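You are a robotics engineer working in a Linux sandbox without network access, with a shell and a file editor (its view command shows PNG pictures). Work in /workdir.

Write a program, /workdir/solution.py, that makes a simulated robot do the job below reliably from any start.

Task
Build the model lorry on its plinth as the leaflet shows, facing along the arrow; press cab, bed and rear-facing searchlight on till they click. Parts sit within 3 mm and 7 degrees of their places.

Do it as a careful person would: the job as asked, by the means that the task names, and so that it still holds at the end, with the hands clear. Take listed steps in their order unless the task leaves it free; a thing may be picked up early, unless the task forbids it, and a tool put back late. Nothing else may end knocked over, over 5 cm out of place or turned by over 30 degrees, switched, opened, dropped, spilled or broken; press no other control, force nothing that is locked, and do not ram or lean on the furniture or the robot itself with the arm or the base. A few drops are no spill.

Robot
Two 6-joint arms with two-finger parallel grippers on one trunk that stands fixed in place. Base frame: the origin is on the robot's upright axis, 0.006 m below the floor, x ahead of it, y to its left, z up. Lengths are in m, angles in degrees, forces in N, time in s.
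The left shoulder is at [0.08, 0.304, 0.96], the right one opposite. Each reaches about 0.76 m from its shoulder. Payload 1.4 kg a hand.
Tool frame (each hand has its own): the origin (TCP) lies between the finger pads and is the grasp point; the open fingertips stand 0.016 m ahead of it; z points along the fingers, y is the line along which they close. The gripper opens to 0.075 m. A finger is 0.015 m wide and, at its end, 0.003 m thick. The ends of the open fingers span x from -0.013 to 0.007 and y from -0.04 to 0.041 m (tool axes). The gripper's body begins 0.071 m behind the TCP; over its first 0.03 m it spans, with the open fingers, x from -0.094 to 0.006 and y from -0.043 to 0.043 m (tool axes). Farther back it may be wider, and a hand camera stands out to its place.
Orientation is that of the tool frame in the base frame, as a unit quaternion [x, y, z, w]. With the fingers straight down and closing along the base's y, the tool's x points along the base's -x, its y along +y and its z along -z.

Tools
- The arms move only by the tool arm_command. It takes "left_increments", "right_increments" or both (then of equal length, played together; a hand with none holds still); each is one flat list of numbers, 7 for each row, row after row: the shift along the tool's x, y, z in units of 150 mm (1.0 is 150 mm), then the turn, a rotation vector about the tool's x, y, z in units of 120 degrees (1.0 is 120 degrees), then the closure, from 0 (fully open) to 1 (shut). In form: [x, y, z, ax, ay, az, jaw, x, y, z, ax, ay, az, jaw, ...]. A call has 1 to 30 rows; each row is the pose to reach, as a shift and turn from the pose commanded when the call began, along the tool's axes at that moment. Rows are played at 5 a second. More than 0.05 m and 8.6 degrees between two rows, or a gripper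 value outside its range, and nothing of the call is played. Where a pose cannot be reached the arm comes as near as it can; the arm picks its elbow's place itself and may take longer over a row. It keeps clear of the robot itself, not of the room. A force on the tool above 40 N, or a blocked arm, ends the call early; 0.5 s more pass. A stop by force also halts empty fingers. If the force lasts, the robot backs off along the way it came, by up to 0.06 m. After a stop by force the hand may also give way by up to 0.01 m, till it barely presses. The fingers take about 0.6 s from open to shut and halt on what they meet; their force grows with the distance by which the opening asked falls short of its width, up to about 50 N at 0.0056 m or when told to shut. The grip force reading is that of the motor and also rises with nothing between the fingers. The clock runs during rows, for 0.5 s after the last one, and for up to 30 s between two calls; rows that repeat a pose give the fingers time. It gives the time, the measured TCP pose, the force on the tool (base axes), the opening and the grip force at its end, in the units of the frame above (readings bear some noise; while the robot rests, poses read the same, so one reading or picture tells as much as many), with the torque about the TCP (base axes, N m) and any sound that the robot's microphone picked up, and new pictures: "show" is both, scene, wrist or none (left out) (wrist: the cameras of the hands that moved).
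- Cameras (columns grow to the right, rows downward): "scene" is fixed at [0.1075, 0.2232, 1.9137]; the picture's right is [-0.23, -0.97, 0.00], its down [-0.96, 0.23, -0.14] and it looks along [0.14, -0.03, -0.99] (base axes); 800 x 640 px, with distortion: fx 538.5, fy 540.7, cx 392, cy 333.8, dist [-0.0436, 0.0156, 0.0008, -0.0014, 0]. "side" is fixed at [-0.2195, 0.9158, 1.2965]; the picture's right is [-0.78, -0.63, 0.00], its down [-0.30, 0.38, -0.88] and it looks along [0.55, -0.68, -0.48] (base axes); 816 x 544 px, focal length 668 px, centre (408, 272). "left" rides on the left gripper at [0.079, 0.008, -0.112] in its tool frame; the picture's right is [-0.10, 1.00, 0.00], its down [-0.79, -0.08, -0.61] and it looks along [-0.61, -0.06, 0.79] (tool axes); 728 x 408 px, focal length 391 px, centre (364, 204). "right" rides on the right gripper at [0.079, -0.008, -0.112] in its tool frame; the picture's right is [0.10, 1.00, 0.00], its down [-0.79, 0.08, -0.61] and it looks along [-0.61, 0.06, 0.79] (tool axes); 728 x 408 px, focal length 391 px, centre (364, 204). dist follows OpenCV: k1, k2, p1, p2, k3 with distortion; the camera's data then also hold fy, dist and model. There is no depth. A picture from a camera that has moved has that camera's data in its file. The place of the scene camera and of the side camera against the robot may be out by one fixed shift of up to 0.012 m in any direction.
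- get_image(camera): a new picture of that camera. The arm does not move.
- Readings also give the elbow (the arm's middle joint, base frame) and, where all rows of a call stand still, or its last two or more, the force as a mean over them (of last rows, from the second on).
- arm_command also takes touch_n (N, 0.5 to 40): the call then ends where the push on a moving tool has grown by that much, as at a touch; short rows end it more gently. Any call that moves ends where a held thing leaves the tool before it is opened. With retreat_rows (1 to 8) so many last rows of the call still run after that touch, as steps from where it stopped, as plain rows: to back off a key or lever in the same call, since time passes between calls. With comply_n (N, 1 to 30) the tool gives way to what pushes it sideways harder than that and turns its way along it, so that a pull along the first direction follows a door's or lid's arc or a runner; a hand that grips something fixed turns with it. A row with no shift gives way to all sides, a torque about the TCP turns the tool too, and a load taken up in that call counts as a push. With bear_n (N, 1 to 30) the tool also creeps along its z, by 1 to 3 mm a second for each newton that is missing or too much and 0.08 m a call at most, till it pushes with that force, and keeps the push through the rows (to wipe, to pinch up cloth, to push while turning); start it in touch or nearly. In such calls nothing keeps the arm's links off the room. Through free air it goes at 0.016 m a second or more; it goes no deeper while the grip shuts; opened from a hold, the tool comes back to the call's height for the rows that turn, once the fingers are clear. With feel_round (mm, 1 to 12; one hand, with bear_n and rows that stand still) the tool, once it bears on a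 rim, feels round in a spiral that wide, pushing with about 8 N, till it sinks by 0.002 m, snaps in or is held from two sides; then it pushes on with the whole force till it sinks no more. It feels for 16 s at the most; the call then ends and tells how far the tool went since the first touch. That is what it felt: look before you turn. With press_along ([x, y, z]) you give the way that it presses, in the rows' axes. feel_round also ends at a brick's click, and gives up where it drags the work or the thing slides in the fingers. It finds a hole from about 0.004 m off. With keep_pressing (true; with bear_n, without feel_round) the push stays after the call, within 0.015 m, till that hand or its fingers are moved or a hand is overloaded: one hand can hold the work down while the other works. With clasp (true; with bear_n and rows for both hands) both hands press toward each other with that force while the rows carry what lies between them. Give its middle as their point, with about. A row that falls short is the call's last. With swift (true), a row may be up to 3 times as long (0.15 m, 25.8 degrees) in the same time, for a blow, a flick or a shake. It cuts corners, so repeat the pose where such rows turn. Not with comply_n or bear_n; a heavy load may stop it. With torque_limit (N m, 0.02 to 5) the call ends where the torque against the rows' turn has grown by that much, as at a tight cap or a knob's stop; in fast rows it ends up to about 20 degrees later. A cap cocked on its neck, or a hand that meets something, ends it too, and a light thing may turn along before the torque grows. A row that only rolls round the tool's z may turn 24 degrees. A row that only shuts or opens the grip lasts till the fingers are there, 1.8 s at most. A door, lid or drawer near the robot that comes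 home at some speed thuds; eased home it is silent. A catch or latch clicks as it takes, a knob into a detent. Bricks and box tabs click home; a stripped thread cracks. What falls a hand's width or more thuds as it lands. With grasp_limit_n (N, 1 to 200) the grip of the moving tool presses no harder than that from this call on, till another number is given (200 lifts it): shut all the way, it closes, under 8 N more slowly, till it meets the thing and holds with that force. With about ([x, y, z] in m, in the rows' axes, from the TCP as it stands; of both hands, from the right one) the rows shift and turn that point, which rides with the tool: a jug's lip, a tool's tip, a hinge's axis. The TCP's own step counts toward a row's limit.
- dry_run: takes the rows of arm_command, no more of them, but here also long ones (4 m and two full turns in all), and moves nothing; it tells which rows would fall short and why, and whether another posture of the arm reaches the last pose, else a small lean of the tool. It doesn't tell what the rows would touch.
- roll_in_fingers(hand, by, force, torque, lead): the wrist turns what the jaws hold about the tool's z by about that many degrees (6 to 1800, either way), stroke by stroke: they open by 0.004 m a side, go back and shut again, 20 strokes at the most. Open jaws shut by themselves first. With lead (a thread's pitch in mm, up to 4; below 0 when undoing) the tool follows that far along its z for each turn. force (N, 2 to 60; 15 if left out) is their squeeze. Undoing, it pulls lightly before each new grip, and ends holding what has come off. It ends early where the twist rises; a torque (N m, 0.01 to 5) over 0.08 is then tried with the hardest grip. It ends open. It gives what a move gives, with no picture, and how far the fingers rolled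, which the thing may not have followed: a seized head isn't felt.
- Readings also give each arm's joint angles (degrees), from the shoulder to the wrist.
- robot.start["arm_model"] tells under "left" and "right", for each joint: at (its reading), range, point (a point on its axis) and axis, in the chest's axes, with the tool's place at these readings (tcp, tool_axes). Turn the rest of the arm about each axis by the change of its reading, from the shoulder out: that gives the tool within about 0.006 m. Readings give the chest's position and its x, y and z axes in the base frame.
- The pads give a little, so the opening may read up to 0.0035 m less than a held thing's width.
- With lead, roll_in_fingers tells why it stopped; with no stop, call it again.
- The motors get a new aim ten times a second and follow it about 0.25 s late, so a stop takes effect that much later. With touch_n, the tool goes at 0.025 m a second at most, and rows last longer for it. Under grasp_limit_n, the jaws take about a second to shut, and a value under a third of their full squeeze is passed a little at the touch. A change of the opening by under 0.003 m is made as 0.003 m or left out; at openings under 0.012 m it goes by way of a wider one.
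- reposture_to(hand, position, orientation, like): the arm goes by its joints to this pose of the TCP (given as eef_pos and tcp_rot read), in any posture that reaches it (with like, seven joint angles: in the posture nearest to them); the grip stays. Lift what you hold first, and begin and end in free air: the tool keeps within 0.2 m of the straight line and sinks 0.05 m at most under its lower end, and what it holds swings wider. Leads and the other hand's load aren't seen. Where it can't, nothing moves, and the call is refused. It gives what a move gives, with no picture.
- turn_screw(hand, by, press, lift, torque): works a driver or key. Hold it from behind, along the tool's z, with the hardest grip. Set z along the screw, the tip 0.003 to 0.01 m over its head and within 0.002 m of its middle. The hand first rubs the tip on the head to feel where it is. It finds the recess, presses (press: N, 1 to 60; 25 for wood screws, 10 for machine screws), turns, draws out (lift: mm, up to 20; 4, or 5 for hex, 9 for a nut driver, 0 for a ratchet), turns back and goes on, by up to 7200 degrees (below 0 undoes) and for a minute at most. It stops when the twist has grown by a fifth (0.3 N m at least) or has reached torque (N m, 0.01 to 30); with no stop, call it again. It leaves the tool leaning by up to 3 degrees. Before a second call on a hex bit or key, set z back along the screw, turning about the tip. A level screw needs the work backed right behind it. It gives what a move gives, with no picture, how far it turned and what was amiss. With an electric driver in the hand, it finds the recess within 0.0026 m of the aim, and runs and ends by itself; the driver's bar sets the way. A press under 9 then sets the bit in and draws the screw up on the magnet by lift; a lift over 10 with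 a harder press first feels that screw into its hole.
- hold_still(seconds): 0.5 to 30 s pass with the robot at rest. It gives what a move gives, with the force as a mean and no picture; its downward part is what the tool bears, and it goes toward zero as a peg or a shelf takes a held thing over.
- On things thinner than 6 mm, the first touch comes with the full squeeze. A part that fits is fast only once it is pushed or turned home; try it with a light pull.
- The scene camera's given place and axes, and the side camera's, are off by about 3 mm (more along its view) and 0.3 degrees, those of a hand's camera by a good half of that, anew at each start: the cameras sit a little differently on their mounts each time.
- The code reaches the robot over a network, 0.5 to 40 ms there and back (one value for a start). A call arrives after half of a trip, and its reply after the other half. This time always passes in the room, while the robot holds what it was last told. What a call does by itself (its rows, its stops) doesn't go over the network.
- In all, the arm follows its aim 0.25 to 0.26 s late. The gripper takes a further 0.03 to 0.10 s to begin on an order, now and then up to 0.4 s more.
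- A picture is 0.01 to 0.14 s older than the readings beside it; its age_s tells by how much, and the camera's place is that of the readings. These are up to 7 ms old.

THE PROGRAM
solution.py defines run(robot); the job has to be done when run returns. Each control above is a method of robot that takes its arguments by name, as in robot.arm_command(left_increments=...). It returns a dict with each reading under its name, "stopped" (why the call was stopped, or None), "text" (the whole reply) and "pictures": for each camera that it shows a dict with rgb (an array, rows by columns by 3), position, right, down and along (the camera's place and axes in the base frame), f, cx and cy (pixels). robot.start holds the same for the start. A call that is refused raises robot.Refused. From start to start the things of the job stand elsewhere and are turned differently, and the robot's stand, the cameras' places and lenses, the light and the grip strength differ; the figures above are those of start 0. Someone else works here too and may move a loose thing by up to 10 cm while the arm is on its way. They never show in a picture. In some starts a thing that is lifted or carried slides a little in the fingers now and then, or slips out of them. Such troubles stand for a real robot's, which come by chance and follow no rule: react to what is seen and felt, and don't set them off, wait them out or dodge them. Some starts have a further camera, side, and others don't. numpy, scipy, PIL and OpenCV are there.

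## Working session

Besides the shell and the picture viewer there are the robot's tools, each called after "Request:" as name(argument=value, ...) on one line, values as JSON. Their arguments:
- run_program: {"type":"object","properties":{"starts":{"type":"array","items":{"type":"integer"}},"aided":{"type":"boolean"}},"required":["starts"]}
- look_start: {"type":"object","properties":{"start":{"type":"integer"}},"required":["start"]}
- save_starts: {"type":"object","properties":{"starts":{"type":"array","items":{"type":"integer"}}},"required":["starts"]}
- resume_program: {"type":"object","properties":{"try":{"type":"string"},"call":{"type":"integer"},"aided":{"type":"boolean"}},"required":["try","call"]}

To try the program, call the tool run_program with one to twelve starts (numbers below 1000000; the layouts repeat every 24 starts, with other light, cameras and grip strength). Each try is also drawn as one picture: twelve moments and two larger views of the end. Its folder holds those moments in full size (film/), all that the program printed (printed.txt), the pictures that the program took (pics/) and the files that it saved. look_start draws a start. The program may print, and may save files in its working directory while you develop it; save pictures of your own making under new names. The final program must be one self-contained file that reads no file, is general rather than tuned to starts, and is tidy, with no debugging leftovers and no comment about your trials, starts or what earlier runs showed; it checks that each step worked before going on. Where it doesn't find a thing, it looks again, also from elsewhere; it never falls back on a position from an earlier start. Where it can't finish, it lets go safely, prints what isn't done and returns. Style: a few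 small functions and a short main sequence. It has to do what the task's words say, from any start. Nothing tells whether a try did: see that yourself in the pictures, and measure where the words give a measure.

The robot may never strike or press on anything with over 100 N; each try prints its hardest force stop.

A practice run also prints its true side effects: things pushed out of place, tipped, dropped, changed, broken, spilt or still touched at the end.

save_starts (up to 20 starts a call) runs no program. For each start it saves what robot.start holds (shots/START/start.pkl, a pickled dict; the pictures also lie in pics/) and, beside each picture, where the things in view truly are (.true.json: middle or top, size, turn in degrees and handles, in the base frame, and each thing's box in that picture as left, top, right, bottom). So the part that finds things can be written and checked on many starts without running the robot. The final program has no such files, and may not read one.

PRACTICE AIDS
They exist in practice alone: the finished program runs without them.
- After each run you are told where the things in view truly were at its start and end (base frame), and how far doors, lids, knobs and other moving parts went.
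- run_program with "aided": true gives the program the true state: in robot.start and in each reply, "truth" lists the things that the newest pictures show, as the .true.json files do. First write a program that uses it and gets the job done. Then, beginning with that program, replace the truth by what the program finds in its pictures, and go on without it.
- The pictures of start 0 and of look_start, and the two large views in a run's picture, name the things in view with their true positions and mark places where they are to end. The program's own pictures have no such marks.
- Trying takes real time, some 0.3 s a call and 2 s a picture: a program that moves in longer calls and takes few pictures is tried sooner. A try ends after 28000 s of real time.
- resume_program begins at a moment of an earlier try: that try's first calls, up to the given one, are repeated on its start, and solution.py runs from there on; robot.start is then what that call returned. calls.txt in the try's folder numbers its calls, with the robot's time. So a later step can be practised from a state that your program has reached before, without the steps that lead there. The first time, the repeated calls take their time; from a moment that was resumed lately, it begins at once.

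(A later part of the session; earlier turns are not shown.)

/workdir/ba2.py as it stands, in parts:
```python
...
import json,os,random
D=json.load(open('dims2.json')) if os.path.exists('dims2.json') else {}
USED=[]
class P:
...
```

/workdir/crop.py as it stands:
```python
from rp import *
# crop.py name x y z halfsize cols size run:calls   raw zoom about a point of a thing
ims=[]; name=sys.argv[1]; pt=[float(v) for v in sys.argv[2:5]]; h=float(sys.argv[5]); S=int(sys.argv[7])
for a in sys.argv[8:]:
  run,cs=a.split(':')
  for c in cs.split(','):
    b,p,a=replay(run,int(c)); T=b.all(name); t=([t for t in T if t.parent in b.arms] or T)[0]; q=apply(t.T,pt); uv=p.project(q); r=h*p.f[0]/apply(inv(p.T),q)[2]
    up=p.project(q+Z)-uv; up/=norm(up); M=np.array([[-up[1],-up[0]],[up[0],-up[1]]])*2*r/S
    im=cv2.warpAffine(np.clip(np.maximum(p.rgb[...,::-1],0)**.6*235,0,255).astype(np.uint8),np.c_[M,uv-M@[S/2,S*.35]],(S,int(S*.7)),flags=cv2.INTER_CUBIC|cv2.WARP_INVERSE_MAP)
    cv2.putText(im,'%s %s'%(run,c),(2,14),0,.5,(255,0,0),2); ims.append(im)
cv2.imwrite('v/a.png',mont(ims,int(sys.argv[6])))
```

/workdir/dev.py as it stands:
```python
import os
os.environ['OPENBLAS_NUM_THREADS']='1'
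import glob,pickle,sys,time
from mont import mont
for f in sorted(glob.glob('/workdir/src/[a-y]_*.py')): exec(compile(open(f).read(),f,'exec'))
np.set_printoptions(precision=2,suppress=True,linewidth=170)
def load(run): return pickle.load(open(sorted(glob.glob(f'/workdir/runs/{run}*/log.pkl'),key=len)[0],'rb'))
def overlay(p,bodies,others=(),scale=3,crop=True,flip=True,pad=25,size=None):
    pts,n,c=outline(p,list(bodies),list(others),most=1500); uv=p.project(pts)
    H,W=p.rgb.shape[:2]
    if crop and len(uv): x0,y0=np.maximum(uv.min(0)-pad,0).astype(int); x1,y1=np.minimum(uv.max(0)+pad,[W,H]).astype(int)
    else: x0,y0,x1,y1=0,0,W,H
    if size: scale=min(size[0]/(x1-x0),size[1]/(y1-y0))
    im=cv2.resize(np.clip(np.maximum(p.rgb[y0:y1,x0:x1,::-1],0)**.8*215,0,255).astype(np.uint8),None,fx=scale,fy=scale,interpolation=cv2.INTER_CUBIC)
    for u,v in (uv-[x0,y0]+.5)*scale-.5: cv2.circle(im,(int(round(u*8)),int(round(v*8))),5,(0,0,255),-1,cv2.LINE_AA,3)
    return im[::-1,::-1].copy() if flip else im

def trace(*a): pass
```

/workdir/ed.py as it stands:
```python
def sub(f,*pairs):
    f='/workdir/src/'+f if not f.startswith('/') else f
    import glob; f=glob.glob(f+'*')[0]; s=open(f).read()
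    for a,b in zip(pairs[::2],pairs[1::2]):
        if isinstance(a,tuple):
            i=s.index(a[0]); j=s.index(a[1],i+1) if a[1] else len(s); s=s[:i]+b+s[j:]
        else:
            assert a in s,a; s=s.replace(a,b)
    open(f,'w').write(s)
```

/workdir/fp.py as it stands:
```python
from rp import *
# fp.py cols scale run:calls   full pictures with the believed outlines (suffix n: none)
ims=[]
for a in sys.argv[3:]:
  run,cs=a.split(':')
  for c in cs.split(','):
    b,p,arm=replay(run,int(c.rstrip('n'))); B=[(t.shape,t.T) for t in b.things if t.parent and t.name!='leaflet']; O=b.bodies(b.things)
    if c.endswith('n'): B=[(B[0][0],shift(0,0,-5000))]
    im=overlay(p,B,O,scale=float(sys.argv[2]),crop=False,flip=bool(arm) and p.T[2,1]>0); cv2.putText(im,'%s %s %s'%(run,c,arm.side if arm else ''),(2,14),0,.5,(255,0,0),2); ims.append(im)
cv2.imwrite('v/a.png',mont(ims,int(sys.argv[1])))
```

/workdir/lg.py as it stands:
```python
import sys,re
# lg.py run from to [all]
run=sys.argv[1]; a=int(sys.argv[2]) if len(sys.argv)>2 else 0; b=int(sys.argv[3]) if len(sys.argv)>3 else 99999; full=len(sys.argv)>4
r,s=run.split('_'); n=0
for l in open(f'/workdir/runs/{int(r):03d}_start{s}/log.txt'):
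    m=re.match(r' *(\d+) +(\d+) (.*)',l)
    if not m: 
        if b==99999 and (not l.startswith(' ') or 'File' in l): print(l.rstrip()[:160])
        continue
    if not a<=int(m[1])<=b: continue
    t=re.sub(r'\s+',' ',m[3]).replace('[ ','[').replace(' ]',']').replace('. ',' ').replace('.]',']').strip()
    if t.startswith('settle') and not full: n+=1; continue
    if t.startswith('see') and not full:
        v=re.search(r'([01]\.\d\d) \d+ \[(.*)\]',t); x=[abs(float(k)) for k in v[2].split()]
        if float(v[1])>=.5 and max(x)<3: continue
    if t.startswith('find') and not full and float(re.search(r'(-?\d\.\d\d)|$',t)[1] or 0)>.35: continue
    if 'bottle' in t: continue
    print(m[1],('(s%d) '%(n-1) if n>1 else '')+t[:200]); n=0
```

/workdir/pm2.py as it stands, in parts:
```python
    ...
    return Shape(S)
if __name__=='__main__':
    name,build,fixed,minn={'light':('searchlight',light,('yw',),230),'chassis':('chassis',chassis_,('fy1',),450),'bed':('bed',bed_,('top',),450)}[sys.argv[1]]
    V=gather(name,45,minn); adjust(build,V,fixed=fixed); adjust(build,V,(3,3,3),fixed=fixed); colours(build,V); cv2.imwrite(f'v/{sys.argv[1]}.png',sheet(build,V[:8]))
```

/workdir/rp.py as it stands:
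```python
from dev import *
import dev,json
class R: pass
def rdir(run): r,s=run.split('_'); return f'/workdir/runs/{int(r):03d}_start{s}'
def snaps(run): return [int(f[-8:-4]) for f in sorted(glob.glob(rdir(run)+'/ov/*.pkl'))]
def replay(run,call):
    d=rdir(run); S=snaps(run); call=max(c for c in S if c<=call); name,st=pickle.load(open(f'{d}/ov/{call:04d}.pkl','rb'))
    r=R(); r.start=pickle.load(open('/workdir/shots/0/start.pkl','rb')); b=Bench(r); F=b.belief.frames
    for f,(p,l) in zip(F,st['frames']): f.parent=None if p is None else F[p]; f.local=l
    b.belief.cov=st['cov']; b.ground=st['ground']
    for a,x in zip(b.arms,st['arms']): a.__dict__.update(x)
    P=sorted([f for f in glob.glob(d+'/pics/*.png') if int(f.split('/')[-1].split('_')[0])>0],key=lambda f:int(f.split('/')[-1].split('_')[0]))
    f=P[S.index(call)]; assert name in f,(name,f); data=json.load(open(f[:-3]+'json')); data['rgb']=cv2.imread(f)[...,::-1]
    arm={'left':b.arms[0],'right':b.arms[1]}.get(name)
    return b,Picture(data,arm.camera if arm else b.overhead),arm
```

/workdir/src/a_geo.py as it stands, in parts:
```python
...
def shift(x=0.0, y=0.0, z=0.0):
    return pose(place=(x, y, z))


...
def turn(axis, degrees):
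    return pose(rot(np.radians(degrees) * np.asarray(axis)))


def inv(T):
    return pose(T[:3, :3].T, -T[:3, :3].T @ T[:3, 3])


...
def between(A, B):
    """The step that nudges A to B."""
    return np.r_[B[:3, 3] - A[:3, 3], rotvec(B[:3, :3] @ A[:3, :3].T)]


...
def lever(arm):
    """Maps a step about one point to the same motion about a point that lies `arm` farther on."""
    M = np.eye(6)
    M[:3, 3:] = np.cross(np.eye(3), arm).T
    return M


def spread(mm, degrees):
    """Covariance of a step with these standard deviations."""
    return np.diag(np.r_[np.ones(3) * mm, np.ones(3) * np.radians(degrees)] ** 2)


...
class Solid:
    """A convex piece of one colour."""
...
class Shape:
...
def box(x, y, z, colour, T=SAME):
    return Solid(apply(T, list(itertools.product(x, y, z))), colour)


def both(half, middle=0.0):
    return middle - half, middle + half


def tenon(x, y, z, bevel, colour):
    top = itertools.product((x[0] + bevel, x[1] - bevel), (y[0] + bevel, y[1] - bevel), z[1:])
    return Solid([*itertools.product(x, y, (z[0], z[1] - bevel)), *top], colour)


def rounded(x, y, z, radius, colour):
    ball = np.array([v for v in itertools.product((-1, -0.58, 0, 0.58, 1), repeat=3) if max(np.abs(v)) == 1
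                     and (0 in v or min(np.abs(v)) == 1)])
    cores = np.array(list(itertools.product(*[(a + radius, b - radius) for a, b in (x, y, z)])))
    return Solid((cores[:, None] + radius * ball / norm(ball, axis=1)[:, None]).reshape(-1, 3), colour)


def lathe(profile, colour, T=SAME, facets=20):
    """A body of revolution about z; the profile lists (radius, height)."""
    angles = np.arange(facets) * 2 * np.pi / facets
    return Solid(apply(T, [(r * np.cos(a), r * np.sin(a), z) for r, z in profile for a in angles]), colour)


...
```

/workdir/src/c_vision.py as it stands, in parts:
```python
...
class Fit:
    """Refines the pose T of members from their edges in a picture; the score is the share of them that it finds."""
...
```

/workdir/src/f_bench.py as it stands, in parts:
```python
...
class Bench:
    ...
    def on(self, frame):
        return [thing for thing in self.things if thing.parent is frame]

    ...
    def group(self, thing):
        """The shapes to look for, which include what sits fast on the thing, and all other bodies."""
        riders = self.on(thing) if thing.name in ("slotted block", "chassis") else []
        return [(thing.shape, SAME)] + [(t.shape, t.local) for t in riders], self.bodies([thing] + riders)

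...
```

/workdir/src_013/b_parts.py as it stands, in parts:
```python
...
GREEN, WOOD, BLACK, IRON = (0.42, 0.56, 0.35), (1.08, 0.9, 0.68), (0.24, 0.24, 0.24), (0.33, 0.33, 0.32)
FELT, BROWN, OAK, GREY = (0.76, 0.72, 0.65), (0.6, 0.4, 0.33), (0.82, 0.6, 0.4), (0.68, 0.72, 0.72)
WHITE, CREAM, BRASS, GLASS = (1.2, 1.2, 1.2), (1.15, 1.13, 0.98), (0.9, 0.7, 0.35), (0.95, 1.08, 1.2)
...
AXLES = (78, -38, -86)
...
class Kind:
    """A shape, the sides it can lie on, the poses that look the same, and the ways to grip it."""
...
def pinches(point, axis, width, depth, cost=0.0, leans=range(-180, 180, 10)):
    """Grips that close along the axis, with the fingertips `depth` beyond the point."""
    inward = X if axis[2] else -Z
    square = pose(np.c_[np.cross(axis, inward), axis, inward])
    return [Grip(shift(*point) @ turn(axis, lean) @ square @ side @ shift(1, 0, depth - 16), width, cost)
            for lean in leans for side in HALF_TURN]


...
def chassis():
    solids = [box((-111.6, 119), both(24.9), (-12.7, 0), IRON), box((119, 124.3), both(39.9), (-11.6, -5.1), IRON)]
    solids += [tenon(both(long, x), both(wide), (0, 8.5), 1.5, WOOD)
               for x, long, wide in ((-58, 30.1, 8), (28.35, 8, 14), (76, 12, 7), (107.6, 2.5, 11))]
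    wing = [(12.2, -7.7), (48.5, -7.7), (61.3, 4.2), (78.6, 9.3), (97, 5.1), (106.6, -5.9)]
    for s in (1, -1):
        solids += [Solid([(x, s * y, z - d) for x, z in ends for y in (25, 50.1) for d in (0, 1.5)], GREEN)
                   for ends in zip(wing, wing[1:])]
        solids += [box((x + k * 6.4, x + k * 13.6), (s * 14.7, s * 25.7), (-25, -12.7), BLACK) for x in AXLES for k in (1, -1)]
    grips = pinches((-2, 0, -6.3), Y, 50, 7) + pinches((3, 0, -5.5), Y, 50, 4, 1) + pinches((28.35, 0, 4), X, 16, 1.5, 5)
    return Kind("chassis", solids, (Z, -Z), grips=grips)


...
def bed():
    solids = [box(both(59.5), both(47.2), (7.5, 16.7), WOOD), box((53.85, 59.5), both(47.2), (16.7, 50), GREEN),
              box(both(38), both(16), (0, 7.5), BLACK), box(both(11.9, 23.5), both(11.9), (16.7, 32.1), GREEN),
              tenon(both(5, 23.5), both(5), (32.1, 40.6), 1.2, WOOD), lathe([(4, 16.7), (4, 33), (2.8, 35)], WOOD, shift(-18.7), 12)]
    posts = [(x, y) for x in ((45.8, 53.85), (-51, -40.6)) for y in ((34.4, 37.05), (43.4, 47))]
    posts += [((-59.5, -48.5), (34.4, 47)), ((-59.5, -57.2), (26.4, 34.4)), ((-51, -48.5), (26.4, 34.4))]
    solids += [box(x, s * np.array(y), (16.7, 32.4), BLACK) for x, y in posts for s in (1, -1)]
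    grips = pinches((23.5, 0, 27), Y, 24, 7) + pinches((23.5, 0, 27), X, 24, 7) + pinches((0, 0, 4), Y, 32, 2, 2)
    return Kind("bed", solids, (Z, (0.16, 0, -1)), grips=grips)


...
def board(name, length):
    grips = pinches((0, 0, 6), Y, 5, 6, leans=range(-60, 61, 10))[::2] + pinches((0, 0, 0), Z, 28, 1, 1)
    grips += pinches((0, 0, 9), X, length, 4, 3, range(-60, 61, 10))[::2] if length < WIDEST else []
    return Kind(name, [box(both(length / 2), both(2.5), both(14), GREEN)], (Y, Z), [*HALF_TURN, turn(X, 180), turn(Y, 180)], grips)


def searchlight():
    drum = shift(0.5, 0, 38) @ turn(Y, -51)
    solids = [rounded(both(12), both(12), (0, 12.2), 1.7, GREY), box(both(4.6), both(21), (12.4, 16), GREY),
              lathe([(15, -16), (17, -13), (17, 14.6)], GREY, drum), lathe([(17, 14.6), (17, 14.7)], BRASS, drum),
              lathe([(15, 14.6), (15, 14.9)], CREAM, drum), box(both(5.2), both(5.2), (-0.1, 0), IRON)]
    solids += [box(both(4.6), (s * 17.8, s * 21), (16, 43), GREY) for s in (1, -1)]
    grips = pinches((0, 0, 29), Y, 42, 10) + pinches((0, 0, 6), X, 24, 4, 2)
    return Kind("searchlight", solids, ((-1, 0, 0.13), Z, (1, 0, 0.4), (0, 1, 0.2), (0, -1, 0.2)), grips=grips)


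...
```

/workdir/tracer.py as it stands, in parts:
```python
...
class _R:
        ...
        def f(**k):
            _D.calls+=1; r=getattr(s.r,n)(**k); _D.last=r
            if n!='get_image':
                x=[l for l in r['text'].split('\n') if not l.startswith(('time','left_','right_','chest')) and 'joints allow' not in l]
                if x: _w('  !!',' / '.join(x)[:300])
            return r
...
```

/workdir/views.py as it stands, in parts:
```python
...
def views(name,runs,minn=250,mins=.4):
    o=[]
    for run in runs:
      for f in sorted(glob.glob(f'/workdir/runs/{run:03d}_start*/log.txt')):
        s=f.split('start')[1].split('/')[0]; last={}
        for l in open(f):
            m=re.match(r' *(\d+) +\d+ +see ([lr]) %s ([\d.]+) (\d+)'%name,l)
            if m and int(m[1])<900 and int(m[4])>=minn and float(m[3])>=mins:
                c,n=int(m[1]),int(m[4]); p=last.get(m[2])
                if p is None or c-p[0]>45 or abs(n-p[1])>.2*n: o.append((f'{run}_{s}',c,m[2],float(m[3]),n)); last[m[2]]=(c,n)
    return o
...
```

View /workdir/v/b.png

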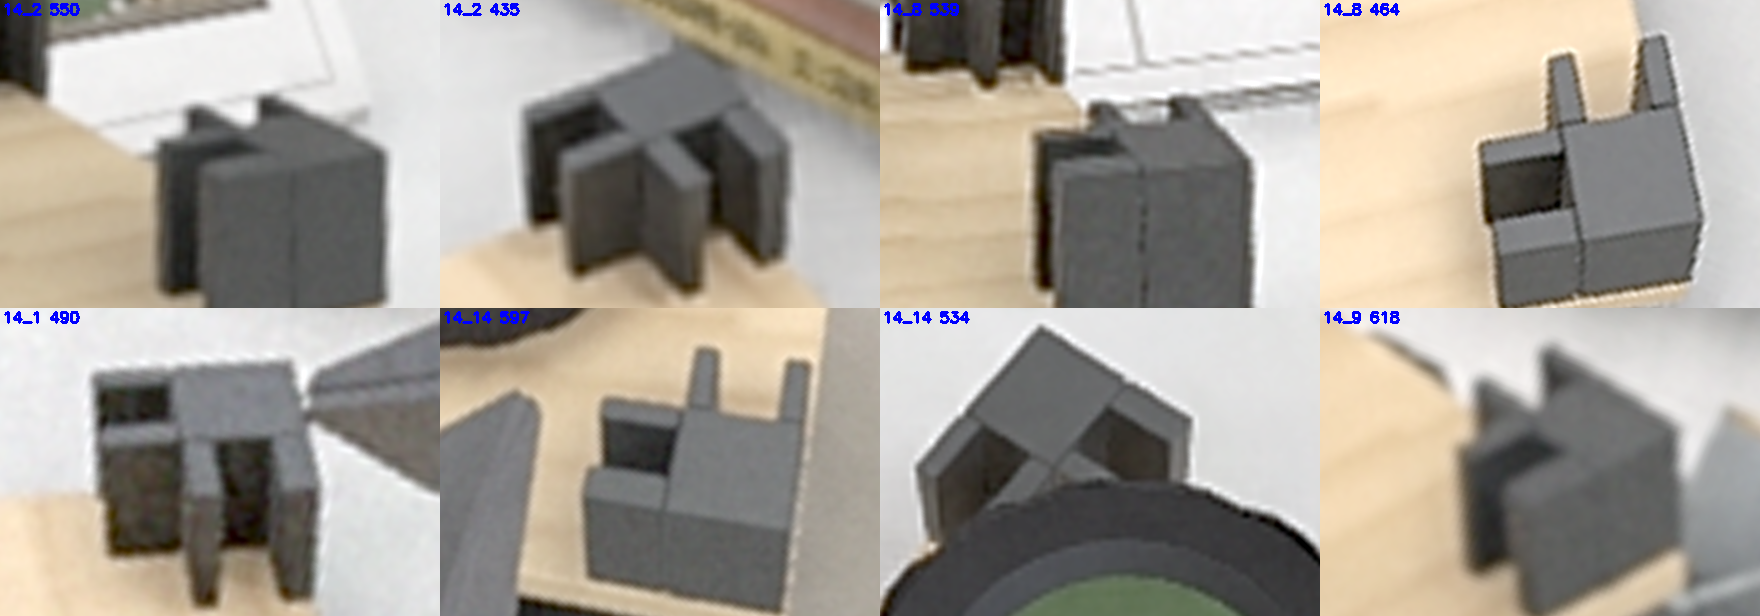

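```bash
cd /workdir && python3 lg.py 14_14 559 714 | cut -c1-100 | grep -v "see . side\|doubted" | head -50; python3 fp.py 2 1.25 14_14:597,598,643,644 14_0:541,542
```

```text
559 see r spare wheel 0.47 110 [-0.2 0.1 -0.5 -0.1 0.1 0]
559 PLACED spare wheel [[True, True], [True, True]] [0.7 0.2 -0.1 2.8 1.6 0.2]
566 PLAN side board 18.0 [('l', 5, 40)]
590 (s16) gripped 4.0 5 [0.7 0.7 1.5 0.3 0.3 -0.4]
596 see l bed 0.77 372 [-0.5 -3.5 0.3 -0 0.2 -0.3]
626 hover [-0.4 -0.5 18.7 -0.9 -0.2 -0.1]
627 sunk [-0.3 0.7 14.2 -0.3 -0.3 -0.1]
628 shaken [-0.3 0.2 13.9 -0 -0.2 0.1]
630 LOWERED side board 0 [-0.1 0.2 14.4 -0.3 -0.1 0.1]
646 hover [-0.5 -1.3 19.4 -0.7 -0.1 -0.2]
647 sunk [-0.3 -0.2 14.7 -0.1 -0.2 -0.2]
648 shaken [-1 -0.7 14.3 0.1 -0.1 0]
650 LOWERED side board 1 [-0.5 -0.7 14.7 0.1 -0 0.2]
661 hover [-0.3 -0.8 20.2 -0.2 0 0]
662 sunk [-0.3 0.7 14.5 0.5 -0.1 0]
663 shaken [-0.8 0.2 14.1 0.6 -0 0.2]
665 LOWERED side board 2 [-0.2 0.1 14.8 0.6 0 0.3]
673 hover [-0.9 -0.5 18.7 0.1 0.2 -0.1]
674 sunk [-0.7 -0.1 14.9 0.4 0.1 -0.1]
675 shaken [-1.1 -0.6 14.5 0.7 0 0.3]
677 LOWERED side board 3 [-0.8 -0.7 14.9 0.7 0 0.4]
684 hover [-0.2 -0.9 20.4 -0.4 -0.1 -0.3]
685 sunk [0.2 0.4 14.8 0.4 -0.4 -0.3]
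686 shaken [-0.7 -0 14.4 0.7 -0.1 -0.1]
688 LOWERED side board 4 [-0.4 -0.5 15 0.7 0.1 0.1]
699 hover [-0.6 -0.7 20 -0.1 -0.4 0.1]
700 sunk [-0.2 0.4 15.3 0.5 -0.6 0.1]
701 shaken [-1.8 0.7 14.7 0.8 -0.1 0]
703 LOWERED side board 5 [-0.9 0.2 15.2 0.7 0 0.1]
710 hover [-1.2 -1.2 19.6 -0.1 0.5 -0]
711 sunk [-0.6 -0.2 15.1 0.4 0.3 0]
712 shaken [-0.8 -0.2 14.7 0.6 0.3 0.2]
714 LOWERED side board 6 [-0.8 -0.6 15.2 0.6 0.2 0.2]
714 TROUBLE the side board does not go in
```

View /workdir/v/a.png

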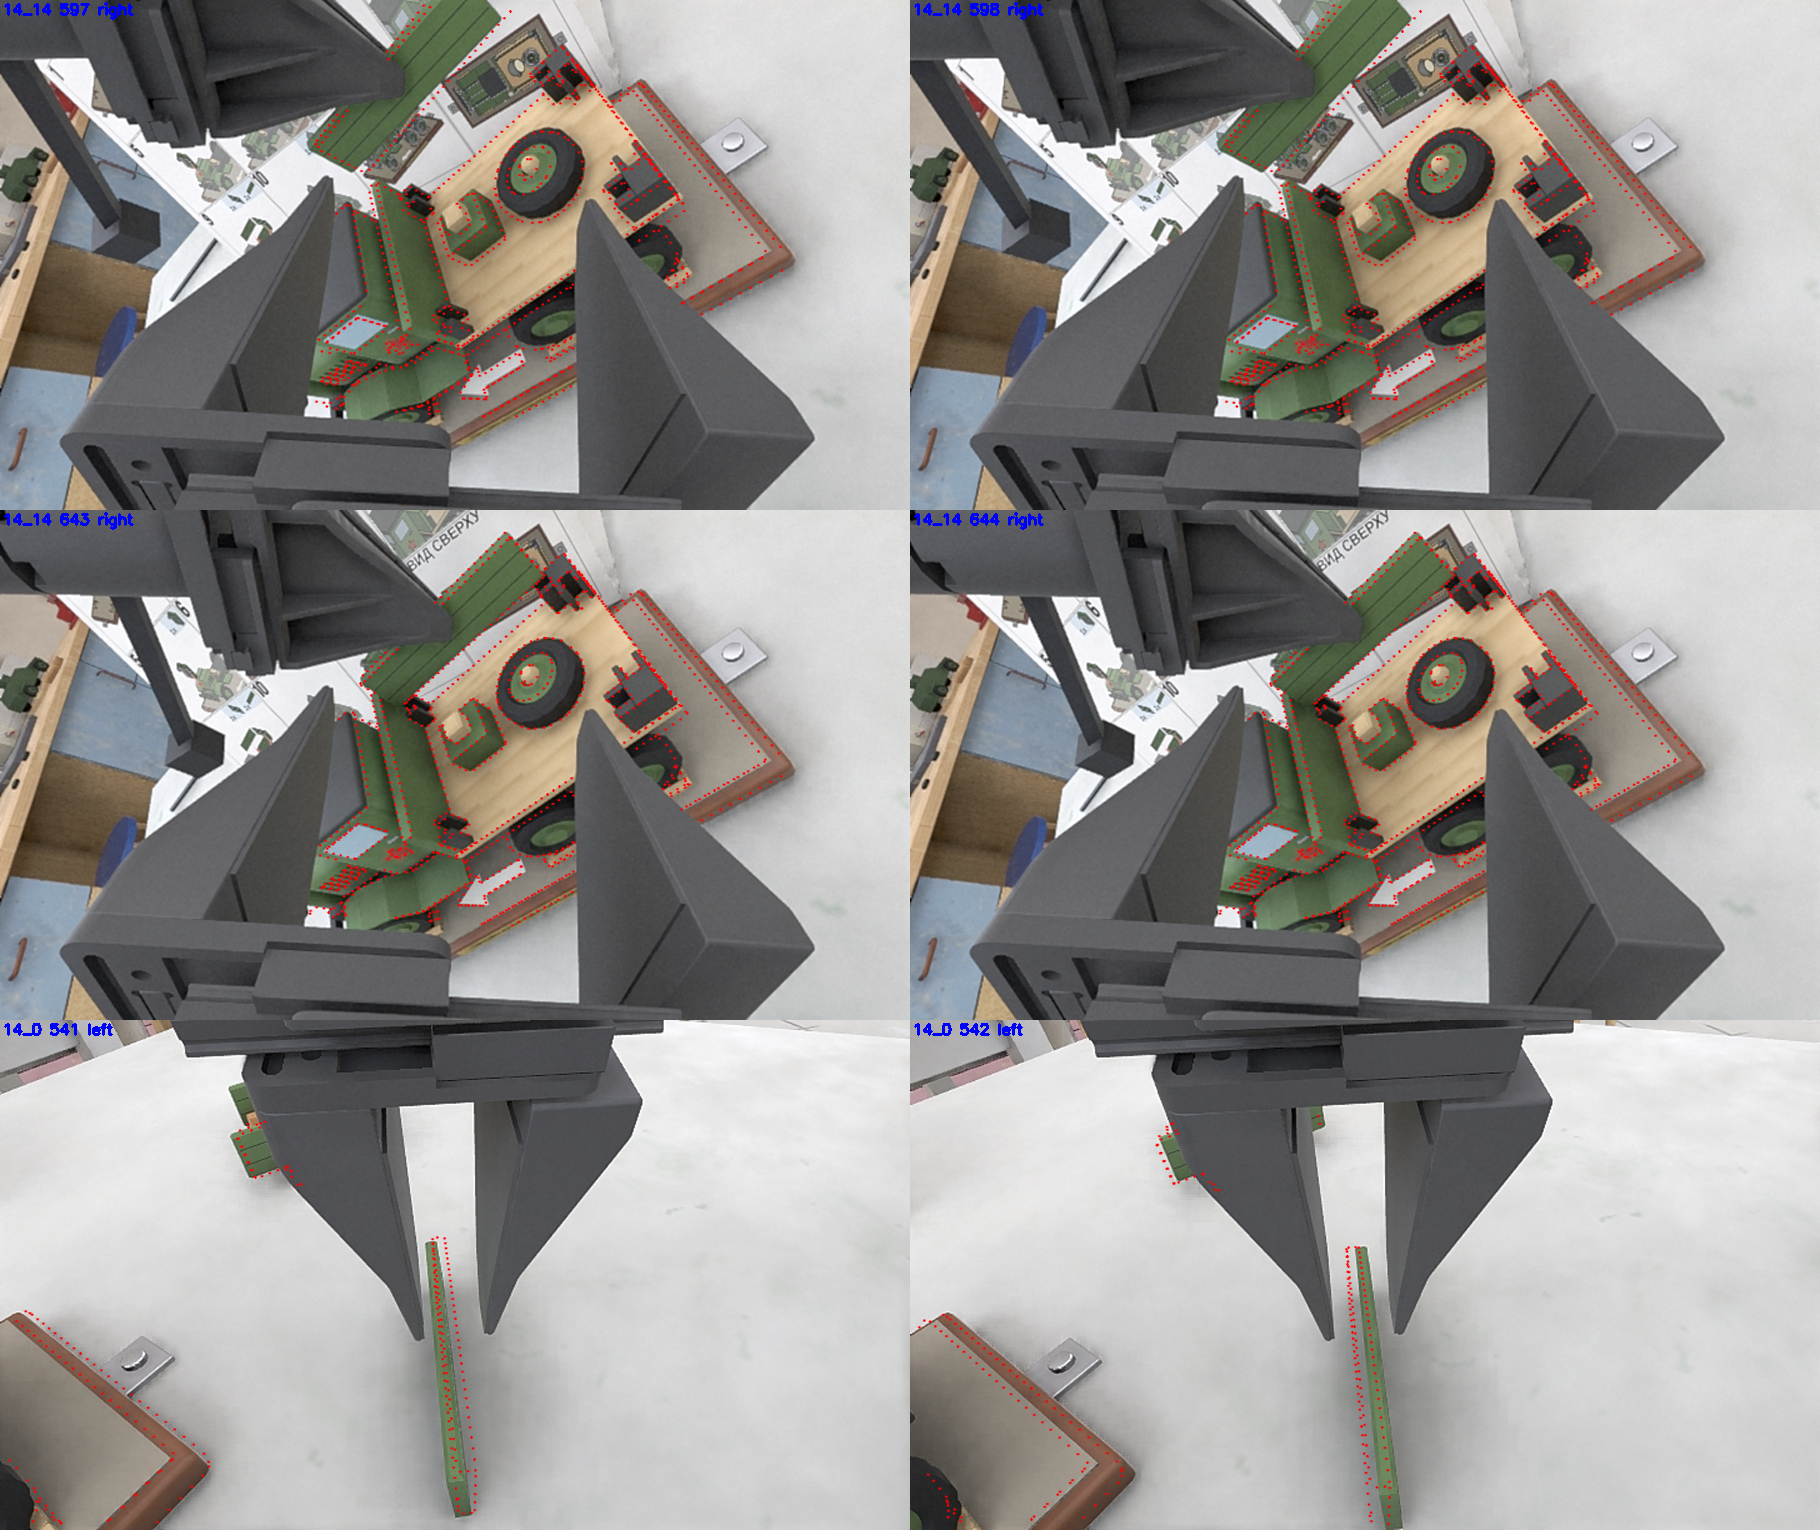

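```bash
cd /workdir && python3 crop.py "side board" 0 0 0 40 3 600 14_14:629,649,702 14_0:609 14_5:603 14_8:620
```

```text
(no output)
```

View /workdir/v/a.png

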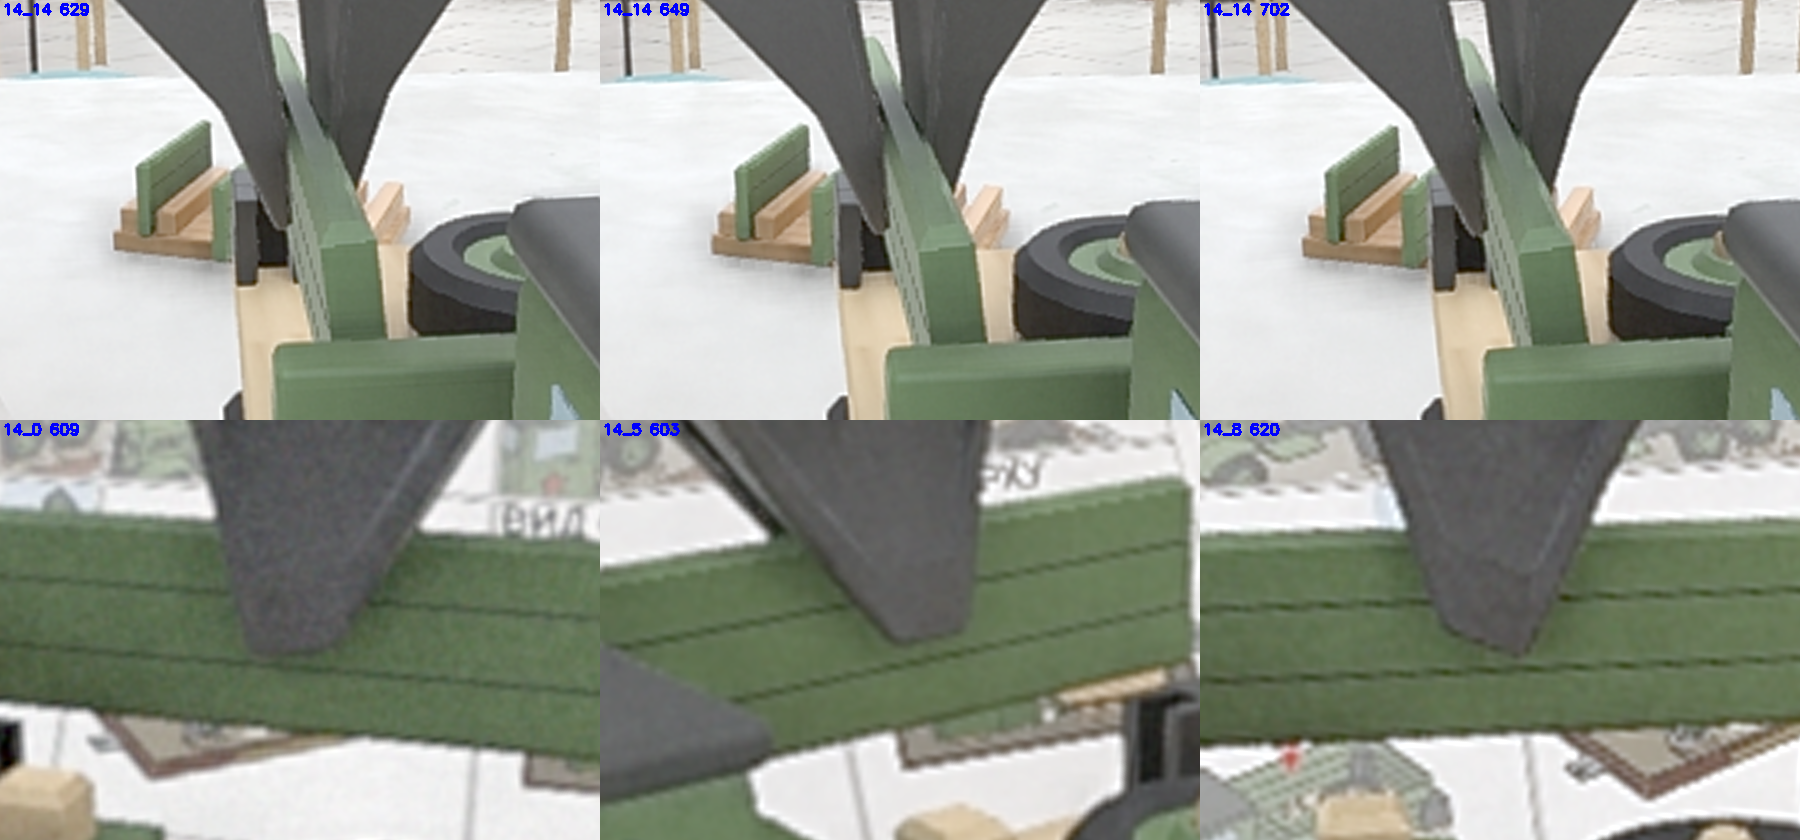

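```bash
cd /workdir && cat > an10.py <<'E'
from rp import *
import re
for s in (0,1,2,5,8,9,14,19):
    run=f'14_{s}'; S=snaps(run); out={'left':[],'right':[]}
    for l in open(rdir(run)+'/log.txt'):
        if 'gripped' in l and int(l.split()[0])<900:
            c=min([c for c in S if c>int(l.split()[0])],default=None)
            if not c: continue
            b,p,a=replay(run,c)
            if not a or not b.on(a): continue
            t=b.on(a)[0]; m,o=b.group(t); f=Fit(p,m,t.T,spread(1.5,1.5),o); L=inv(a.T)@f.T; d=between(t.local,L); d=lever(np.array([-1,0,10])-L[:3,3])@d
            y=d[1]-(a.camera.local[1,3]-8*a.outward)
            out[a.side].append('%s %.1f/%.1f/%.1f'%(t.name[:3],y,np.degrees(d[3]),np.degrees(d[5])))
    for k,v in out.items(): print(s,k[0],' '.join(v))
E
python3 an10.py
```

```text
0 l axl 1.1/-0.5/0.0 axl 1.2/-0.6/0.0 axl 1.0/0.5/-0.1 cha 1.2/-0.2/0.3 bon 1.1/0.1/-0.3 rad 1.0/0.2/-0.2 bed 1.1/0.1/-0.3 spa 1.1/0.2/-0.2 sid 1.1/0.1/-0.3
0 r bon -1.6/0.1/-0.1 cab -1.4/-0.2/0.1 sid -1.7/-0.6/-0.3 sid -1.7/-0.5/0.5 tai -1.5/-0.2/-0.4
1 l axl -0.2/-0.1/-0.2 axl -0.2/-0.2/0.2 axl -0.2/-0.3/0.2 cha -0.3/0.5/0.0 bon -0.2/-0.1/-0.1 rad -0.2/0.0/-0.3 rad -0.3/-0.1/-0.2 spa -0.5/0.2/-0.0
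1 r cab -0.2/-0.1/-0.2 cab -0.3/0.5/-0.1 bed -0.2/-0.5/-0.0 sid -0.4/-0.3/0.2
2 l axl 2.1/0.4/-0.2 axl 2.0/0.5/-0.0 axl 2.1/0.8/-0.1 cha 2.1/0.2/-0.0 rad 2.0/-0.1/0.2 spa 1.9/-0.2/0.3
2 r bon -1.9/-0.0/-0.2 rad -2.4/0.1/0.8 cab -1.9/0.1/-0.4 cab -1.8/0.1/-0.1 bed -1.8/0.6/0.2 spa -1.9/-0.8/-0.2 sid -2.0/-0.3/-0.4
5 l axl -0.2/-0.5/0.2 axl -0.5/0.2/-0.0 axl -0.5/0.1/-0.0
5 r cha -0.2/0.5/-0.4 bon -0.3/-0.3/-0.3 rad -0.1/0.3/0.4 cab -0.3/0.6/-0.2 bed -0.2/0.0/0.1 spa -0.2/0.4/0.4 sid -0.2/-0.2/0.2 sid -0.2/-0.5/0.2 tai -0.2/1.5/0.4 sea -0.1/-0.2/-0.2
8 l axl 1.0/-0.3/0.2 axl 0.8/0.3/0.1 axl 0.9/0.4/-0.2 cha 0.9/-0.1/-0.0 bon 0.9/0.5/-0.3 rad 0.9/-0.1/-0.1
8 r rad 0.4/0.2/-0.8 cab 0.1/0.9/0.0 bed 0.3/0.2/-0.1 spa 0.4/0.1/-0.5 sid 0.5/-0.1/0.4 sid 0.5/0.0/0.1 tai 0.4/-0.3/-0.1 sea 0.4/-0.4/-0.5
9 l axl 0.6/0.5/0.1 axl 0.8/-0.5/0.5 axl 0.8/-0.5/0.3 cha 0.7/-0.5/-0.5 cha 0.5/0.2/0.1 bon 0.7/0.7/-0.1
9 r rad 0.3/-0.2/-0.4 rad 0.3/-0.3/0.1 cab 0.3/-0.1/-0.2 bed 0.3/-0.1/-0.0 bed 0.5/0.1/0.4
14 l axl -0.4/-0.4/-0.1 axl -0.5/-0.2/0.2 axl -0.4/-0.0/0.1 cha -0.4/-0.0/0.3 bon -0.4/0.0/0.0 rad -0.5/0.2/-0.6 bed -0.6/-0.6/0.1 spa -0.5/0.3/-0.1 sid -0.8/0.4/0.2
14 r bon 0.5/-0.5/-0.0 rad 0.4/0.1/0.1 cab 0.5/0.3/0.1
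19 l axl 0.9/0.6/0.0
19 r axl -0.7/-0.1/0.2 axl -0.5/-0.1/-0.2 cha -0.6/0.8/0.1 bon -0.7/-0.0/0.3 rad -0.6/-0.3/0.4 cab -0.6/-0.2/-0.4 bed -0.6/0.1/-0.3 spa -0.7/-1.1/-0.0 sid -0.7/-0.2/0.0 sid -0.8/-0.2/0.0 tai -0.8/0.6/0.0 sea -0.8/-0.3/-0.1
```

```bash
cd /workdir && cp -r src src_014 && python3 - <<'E'
from ed import sub
sub('b_',("    solids = [box((-111.6, 119)","    grips = pinches((-2, 0, -6.3)"),'''    solids = [rounded((-111.8, 118.4), both(25.05), (-13.6, 0), 1.65, IRON), box((118.4, 124), both(39.8), (-11.6, -5.3), IRON)]
    solids += [tenon(both(long, x), both(wide), (0, 8.1), 1.45, WOOD)
               for x, long, wide in ((-58, 30.1, 8.05), (28.3, 8.05, 14.05), (75.9, 12.05, 7.05), (107.4, 2.55, 11.05))]
    wing = [(12.3, -8.1), (48.4, -8), (61.3, 3.9), (78.45, 9), (96.7, 4.8), (106.3, -6.1)]
    for s in (1, -1):
        solids += [Solid([(x, s * y, z - d) for x, z in ends for y in (25, 50) for d in (0, 1.75)], GREEN)
                   for ends in zip(wing, wing[1:])]
        solids += [box((x + k * 6.9, x + k * 13.1), (s * 15.2, s * 25.2), (-25, -13.6), BLACK) for x in AXLES for k in (1, -1)]
''',
("    solids = [box(both(59.5), both(47.2), (7.5","    grips = pinches((23.5, 0, 27), Y"),'''    solids = [box(both(59.5), both(47.15), (11.5, 16.1), WOOD), box((54.1, 59.6), both(46.95), (16.1, 50), GREEN),
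              box(both(52.5), both(23.3), (0, 11.5), BLACK), box(both(11.85, 23.65), both(11.85), (16.1, 32), GREEN),
              tenon(both(5, 23.65), both(5), (32, 40.4), 1.4, WOOD), lathe([(4, 16.1), (4, 32.5), (2.8, 34.5)], WOOD, shift(-18.55), 12)]
    posts = [(x, y) for x in ((46.05, 54.1), (-48.4, -40.5)) for y in ((34.45, 37.15), (43.4, 47.05))]
    posts += [((-59.5, -48.4), (34.3, 47.05)), ((-59.5, -57.15), (26.5, 34.3)), ((-50.85, -48.4), (26.5, 34.3))]
    solids += [box(x, s * np.array(y), (16.1, 32.15), BLACK) for x, y in posts for s in (1, -1)]
''',
" + pinches((0, 0, 4), Y, 32, 2, 2)"," + pinches((0, 0, 5), Y, 47, 3, 2)",
"    return Kind(name, [box(both(length / 2), both(2.5), both(14), GREEN)], (Y, Z),",
"""    half = tenon(both(length / 2), both(2.5), (0, 14), 1, GREEN).points
    return Kind(name, [Solid([*half, *-half], GREEN)], (Y, Z),""",
("    drum = shift(0.5, 0, 38)","    grips = pinches((0, 0, 29)"),'''    drum = shift(0, 0, 38.2) @ turn(Y, -50.5)
    solids = [rounded(both(12.05), both(12.05), (0, 12.3), 1.8, GREY), box(both(4.7), both(21), (12.3, 15.5), GREY),
              lathe([(16.5, -9), (16.5, 13.3)], GREY, drum), lathe([(17.15, 12.8), (17.15, 13.8)], BRASS, drum),
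              lathe([(15.15, 13.3), (15.15, 13.85)], CREAM, drum), box(both(5.1), both(5.1), (-0.1, 0), IRON)]
    solids += [box(both(4.7), (s * 18, s * 21), (15.5, 43.2), GREY) for s in (1, -1)]
''')
sub('/workdir/pm2.py',"if __name__","""def board_():
    V=P('board'); half=tenon(both(50),both(V('t',2.5)),(0,V('h',14)),V('b',1),GREEN).points; return Shape([Solid([*half,*-half],GREEN)])
def rad():
    V=P('rad'); t=V('t',7.1);h=V('h',40)
    S=[rounded(both(t),both(V('w',21.1)),(0,h),V('r',3.2),GREEN),lathe([(V('cr',2.6),h),(V('cr'),V('ch',42.7))],BRASS,shift(V('cx',0)),12),
       box((t,t+.3),both(V('gw',15)),(V('g0',5.3),V('g1',33.8)),(.5,.5,.5))]
    for s in (1,-1):
        T=shift(0,s*26,V('lz',25.8))@turn(Y,90)
        S+=[lathe([(V('lr',5.1),V('l0',1.3)),(V('lr'),V('l1',9.8))],BLACK,T,12),lathe([(V('er',4.9),V('l1')),(V('er'),V('l1')+.5)],CREAM,T,12)]
    return Shape(S)
def spare_():
    V=P('spare'); c=V('c',3)
    return Shape([lathe([(V('R2',19.4),-7),(21,c-7),(21,7-c),(V('R2'),7)],BLACK),lathe([(V('hr',12),-7.1),(V('hr'),7.1)],GREEN),lathe([(V('o',4.7),-7.2),(V('o'),7.2)],(.1,.12,.1),facets=12)])
if __name__""","'bed':('bed'","'board':('side board',board_,(),200),'rad':('radiator',rad,(),250),'spare':('spare wheel',spare_,(),150),'bed':('bed'")
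import json; D=json.load(open('dims2.json')); D.update({'light2.dz':38.2,'light2.ang':50.3,'light2.d0':9,'light2.d1':13.3}); json.dump(D,open('dims2.json','w'))
E
( (timeout 560 python3 pm2.py light; python3 pm2.py spare) > o1 2>&1 & (python3 pm2.py board; python3 pm2.py rad) > o2 2>&1; wait); grep -v ^rms o1 o2; python3 -c "
import cv2,numpy as np
ims=[cv2.imread('/workdir/v/%s.png'%n) for n in ('spare','rad')]
w=max(i.shape[1] for i in ims); cv2.imwrite('/workdir/v/a.png',cv2.resize(np.concatenate([np.pad(i,((0,0),(0,w-i.shape[1]),(0,0))) for i in ims]),None,fx=.8,fy=.8,interpolation=cv2.INTER_AREA))"
```

```text
o1:b=12.12 bh=12.39? yi=18.09 t=4.75 dz=38.33 ang=50.52? dr=16.64 d1=13.36 r=1.88? y0=12.48 y1=15.66 d0=8.71 R=17.14 lr=15.14 s=4.98? y2=43.16 pr=2.27?
o1:b=12.12 bh=12.38? yi=18.09 t=4.75 dz=38.33 ang=50.63? dr=16.65 d1=13.36 r=1.89? y0=12.48 y1=15.67 d0=8.65 R=17.13 lr=15.13 s=4.99? y2=43.13 pr=2.18?
o1:[0.68 0.72 0.72] 20292 [array([0.71, 0.74, 0.75]), array([0.57, 0.6 , 0.6 ])]
o1:[0.9  0.7  0.35] 3295 [array([0.74, 0.61, 0.36]), array([0.72, 0.62, 0.37])]
o1:[1.15 1.13 0.98] 9391 [array([1.05, 1.04, 0.95]), array([1.04, 0.94, 0.76])]
o1:[0.33 0.33 0.32] 48 [array([0.55, 0.58, 0.58]), array([0.44, 0.47, 0.47])]
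o1:c=2.61? R2=20.51 hr=12.20 o=4.69
o1:c=2.45? R2=20.78 hr=12.19 o=4.69
o1:[0.24 0.24 0.24] 49892 [array([0.18, 0.19, 0.19]), array([0.22, 0.21, 0.22])]
o1:[0.42 0.56 0.35] 17118 [array([0.36, 0.46, 0.31]), array([0.36, 0.44, 0.32])]
o1:[0.1  0.12 0.1 ] 2800 [array([0.11, 0.15, 0.08]), array([0.57, 0.72, 0.48])]
o2:t=2.46 h=13.98 b=1.40
o2:t=2.45 h=13.99 b=1.48
o2:[0.42 0.56 0.35] 52070 [array([0.43, 0.54, 0.36]), array([0.42, 0.54, 0.34])]
o2:t=7.17 h=40.34 w=21.12 r=3.32 cr=2.67 ch=42.79 cx=-0.27 gw=14.92 g0=5.07? g1=33.65 lz=25.81 lr=5.18 l0=1.45 l1=9.79 er=4.95
o2:t=7.18 h=40.40 w=21.13 r=3.35 cr=2.68 ch=42.84 cx=-0.31 gw=14.92 g0=5.00? g1=33.70 lz=25.86 lr=5.18 l0=1.47 l1=9.80 er=4.94
o2:[0.42 0.56 0.35] 41445 [array([0.36, 0.46, 0.31]), array([0.42, 0.52, 0.36])]
o2:[0.9  0.7  0.35] 1365 [array([0.54, 0.44, 0.2 ]), array([0.58, 0.51, 0.22])]
o2:[0.5 0.5 0.5] 7184 [array([0.28, 0.31, 0.28]), array([0.57, 0.58, 0.58])]
o2:[0.24 0.24 0.24] 6925 [array([0.26, 0.27, 0.27]), array([0.28, 0.28, 0.27])]
o2:[1.15 1.13 0.98] 1660 [array([0.82, 0.8 , 0.71]), array([1.38, 1.34, 1.12])]
```

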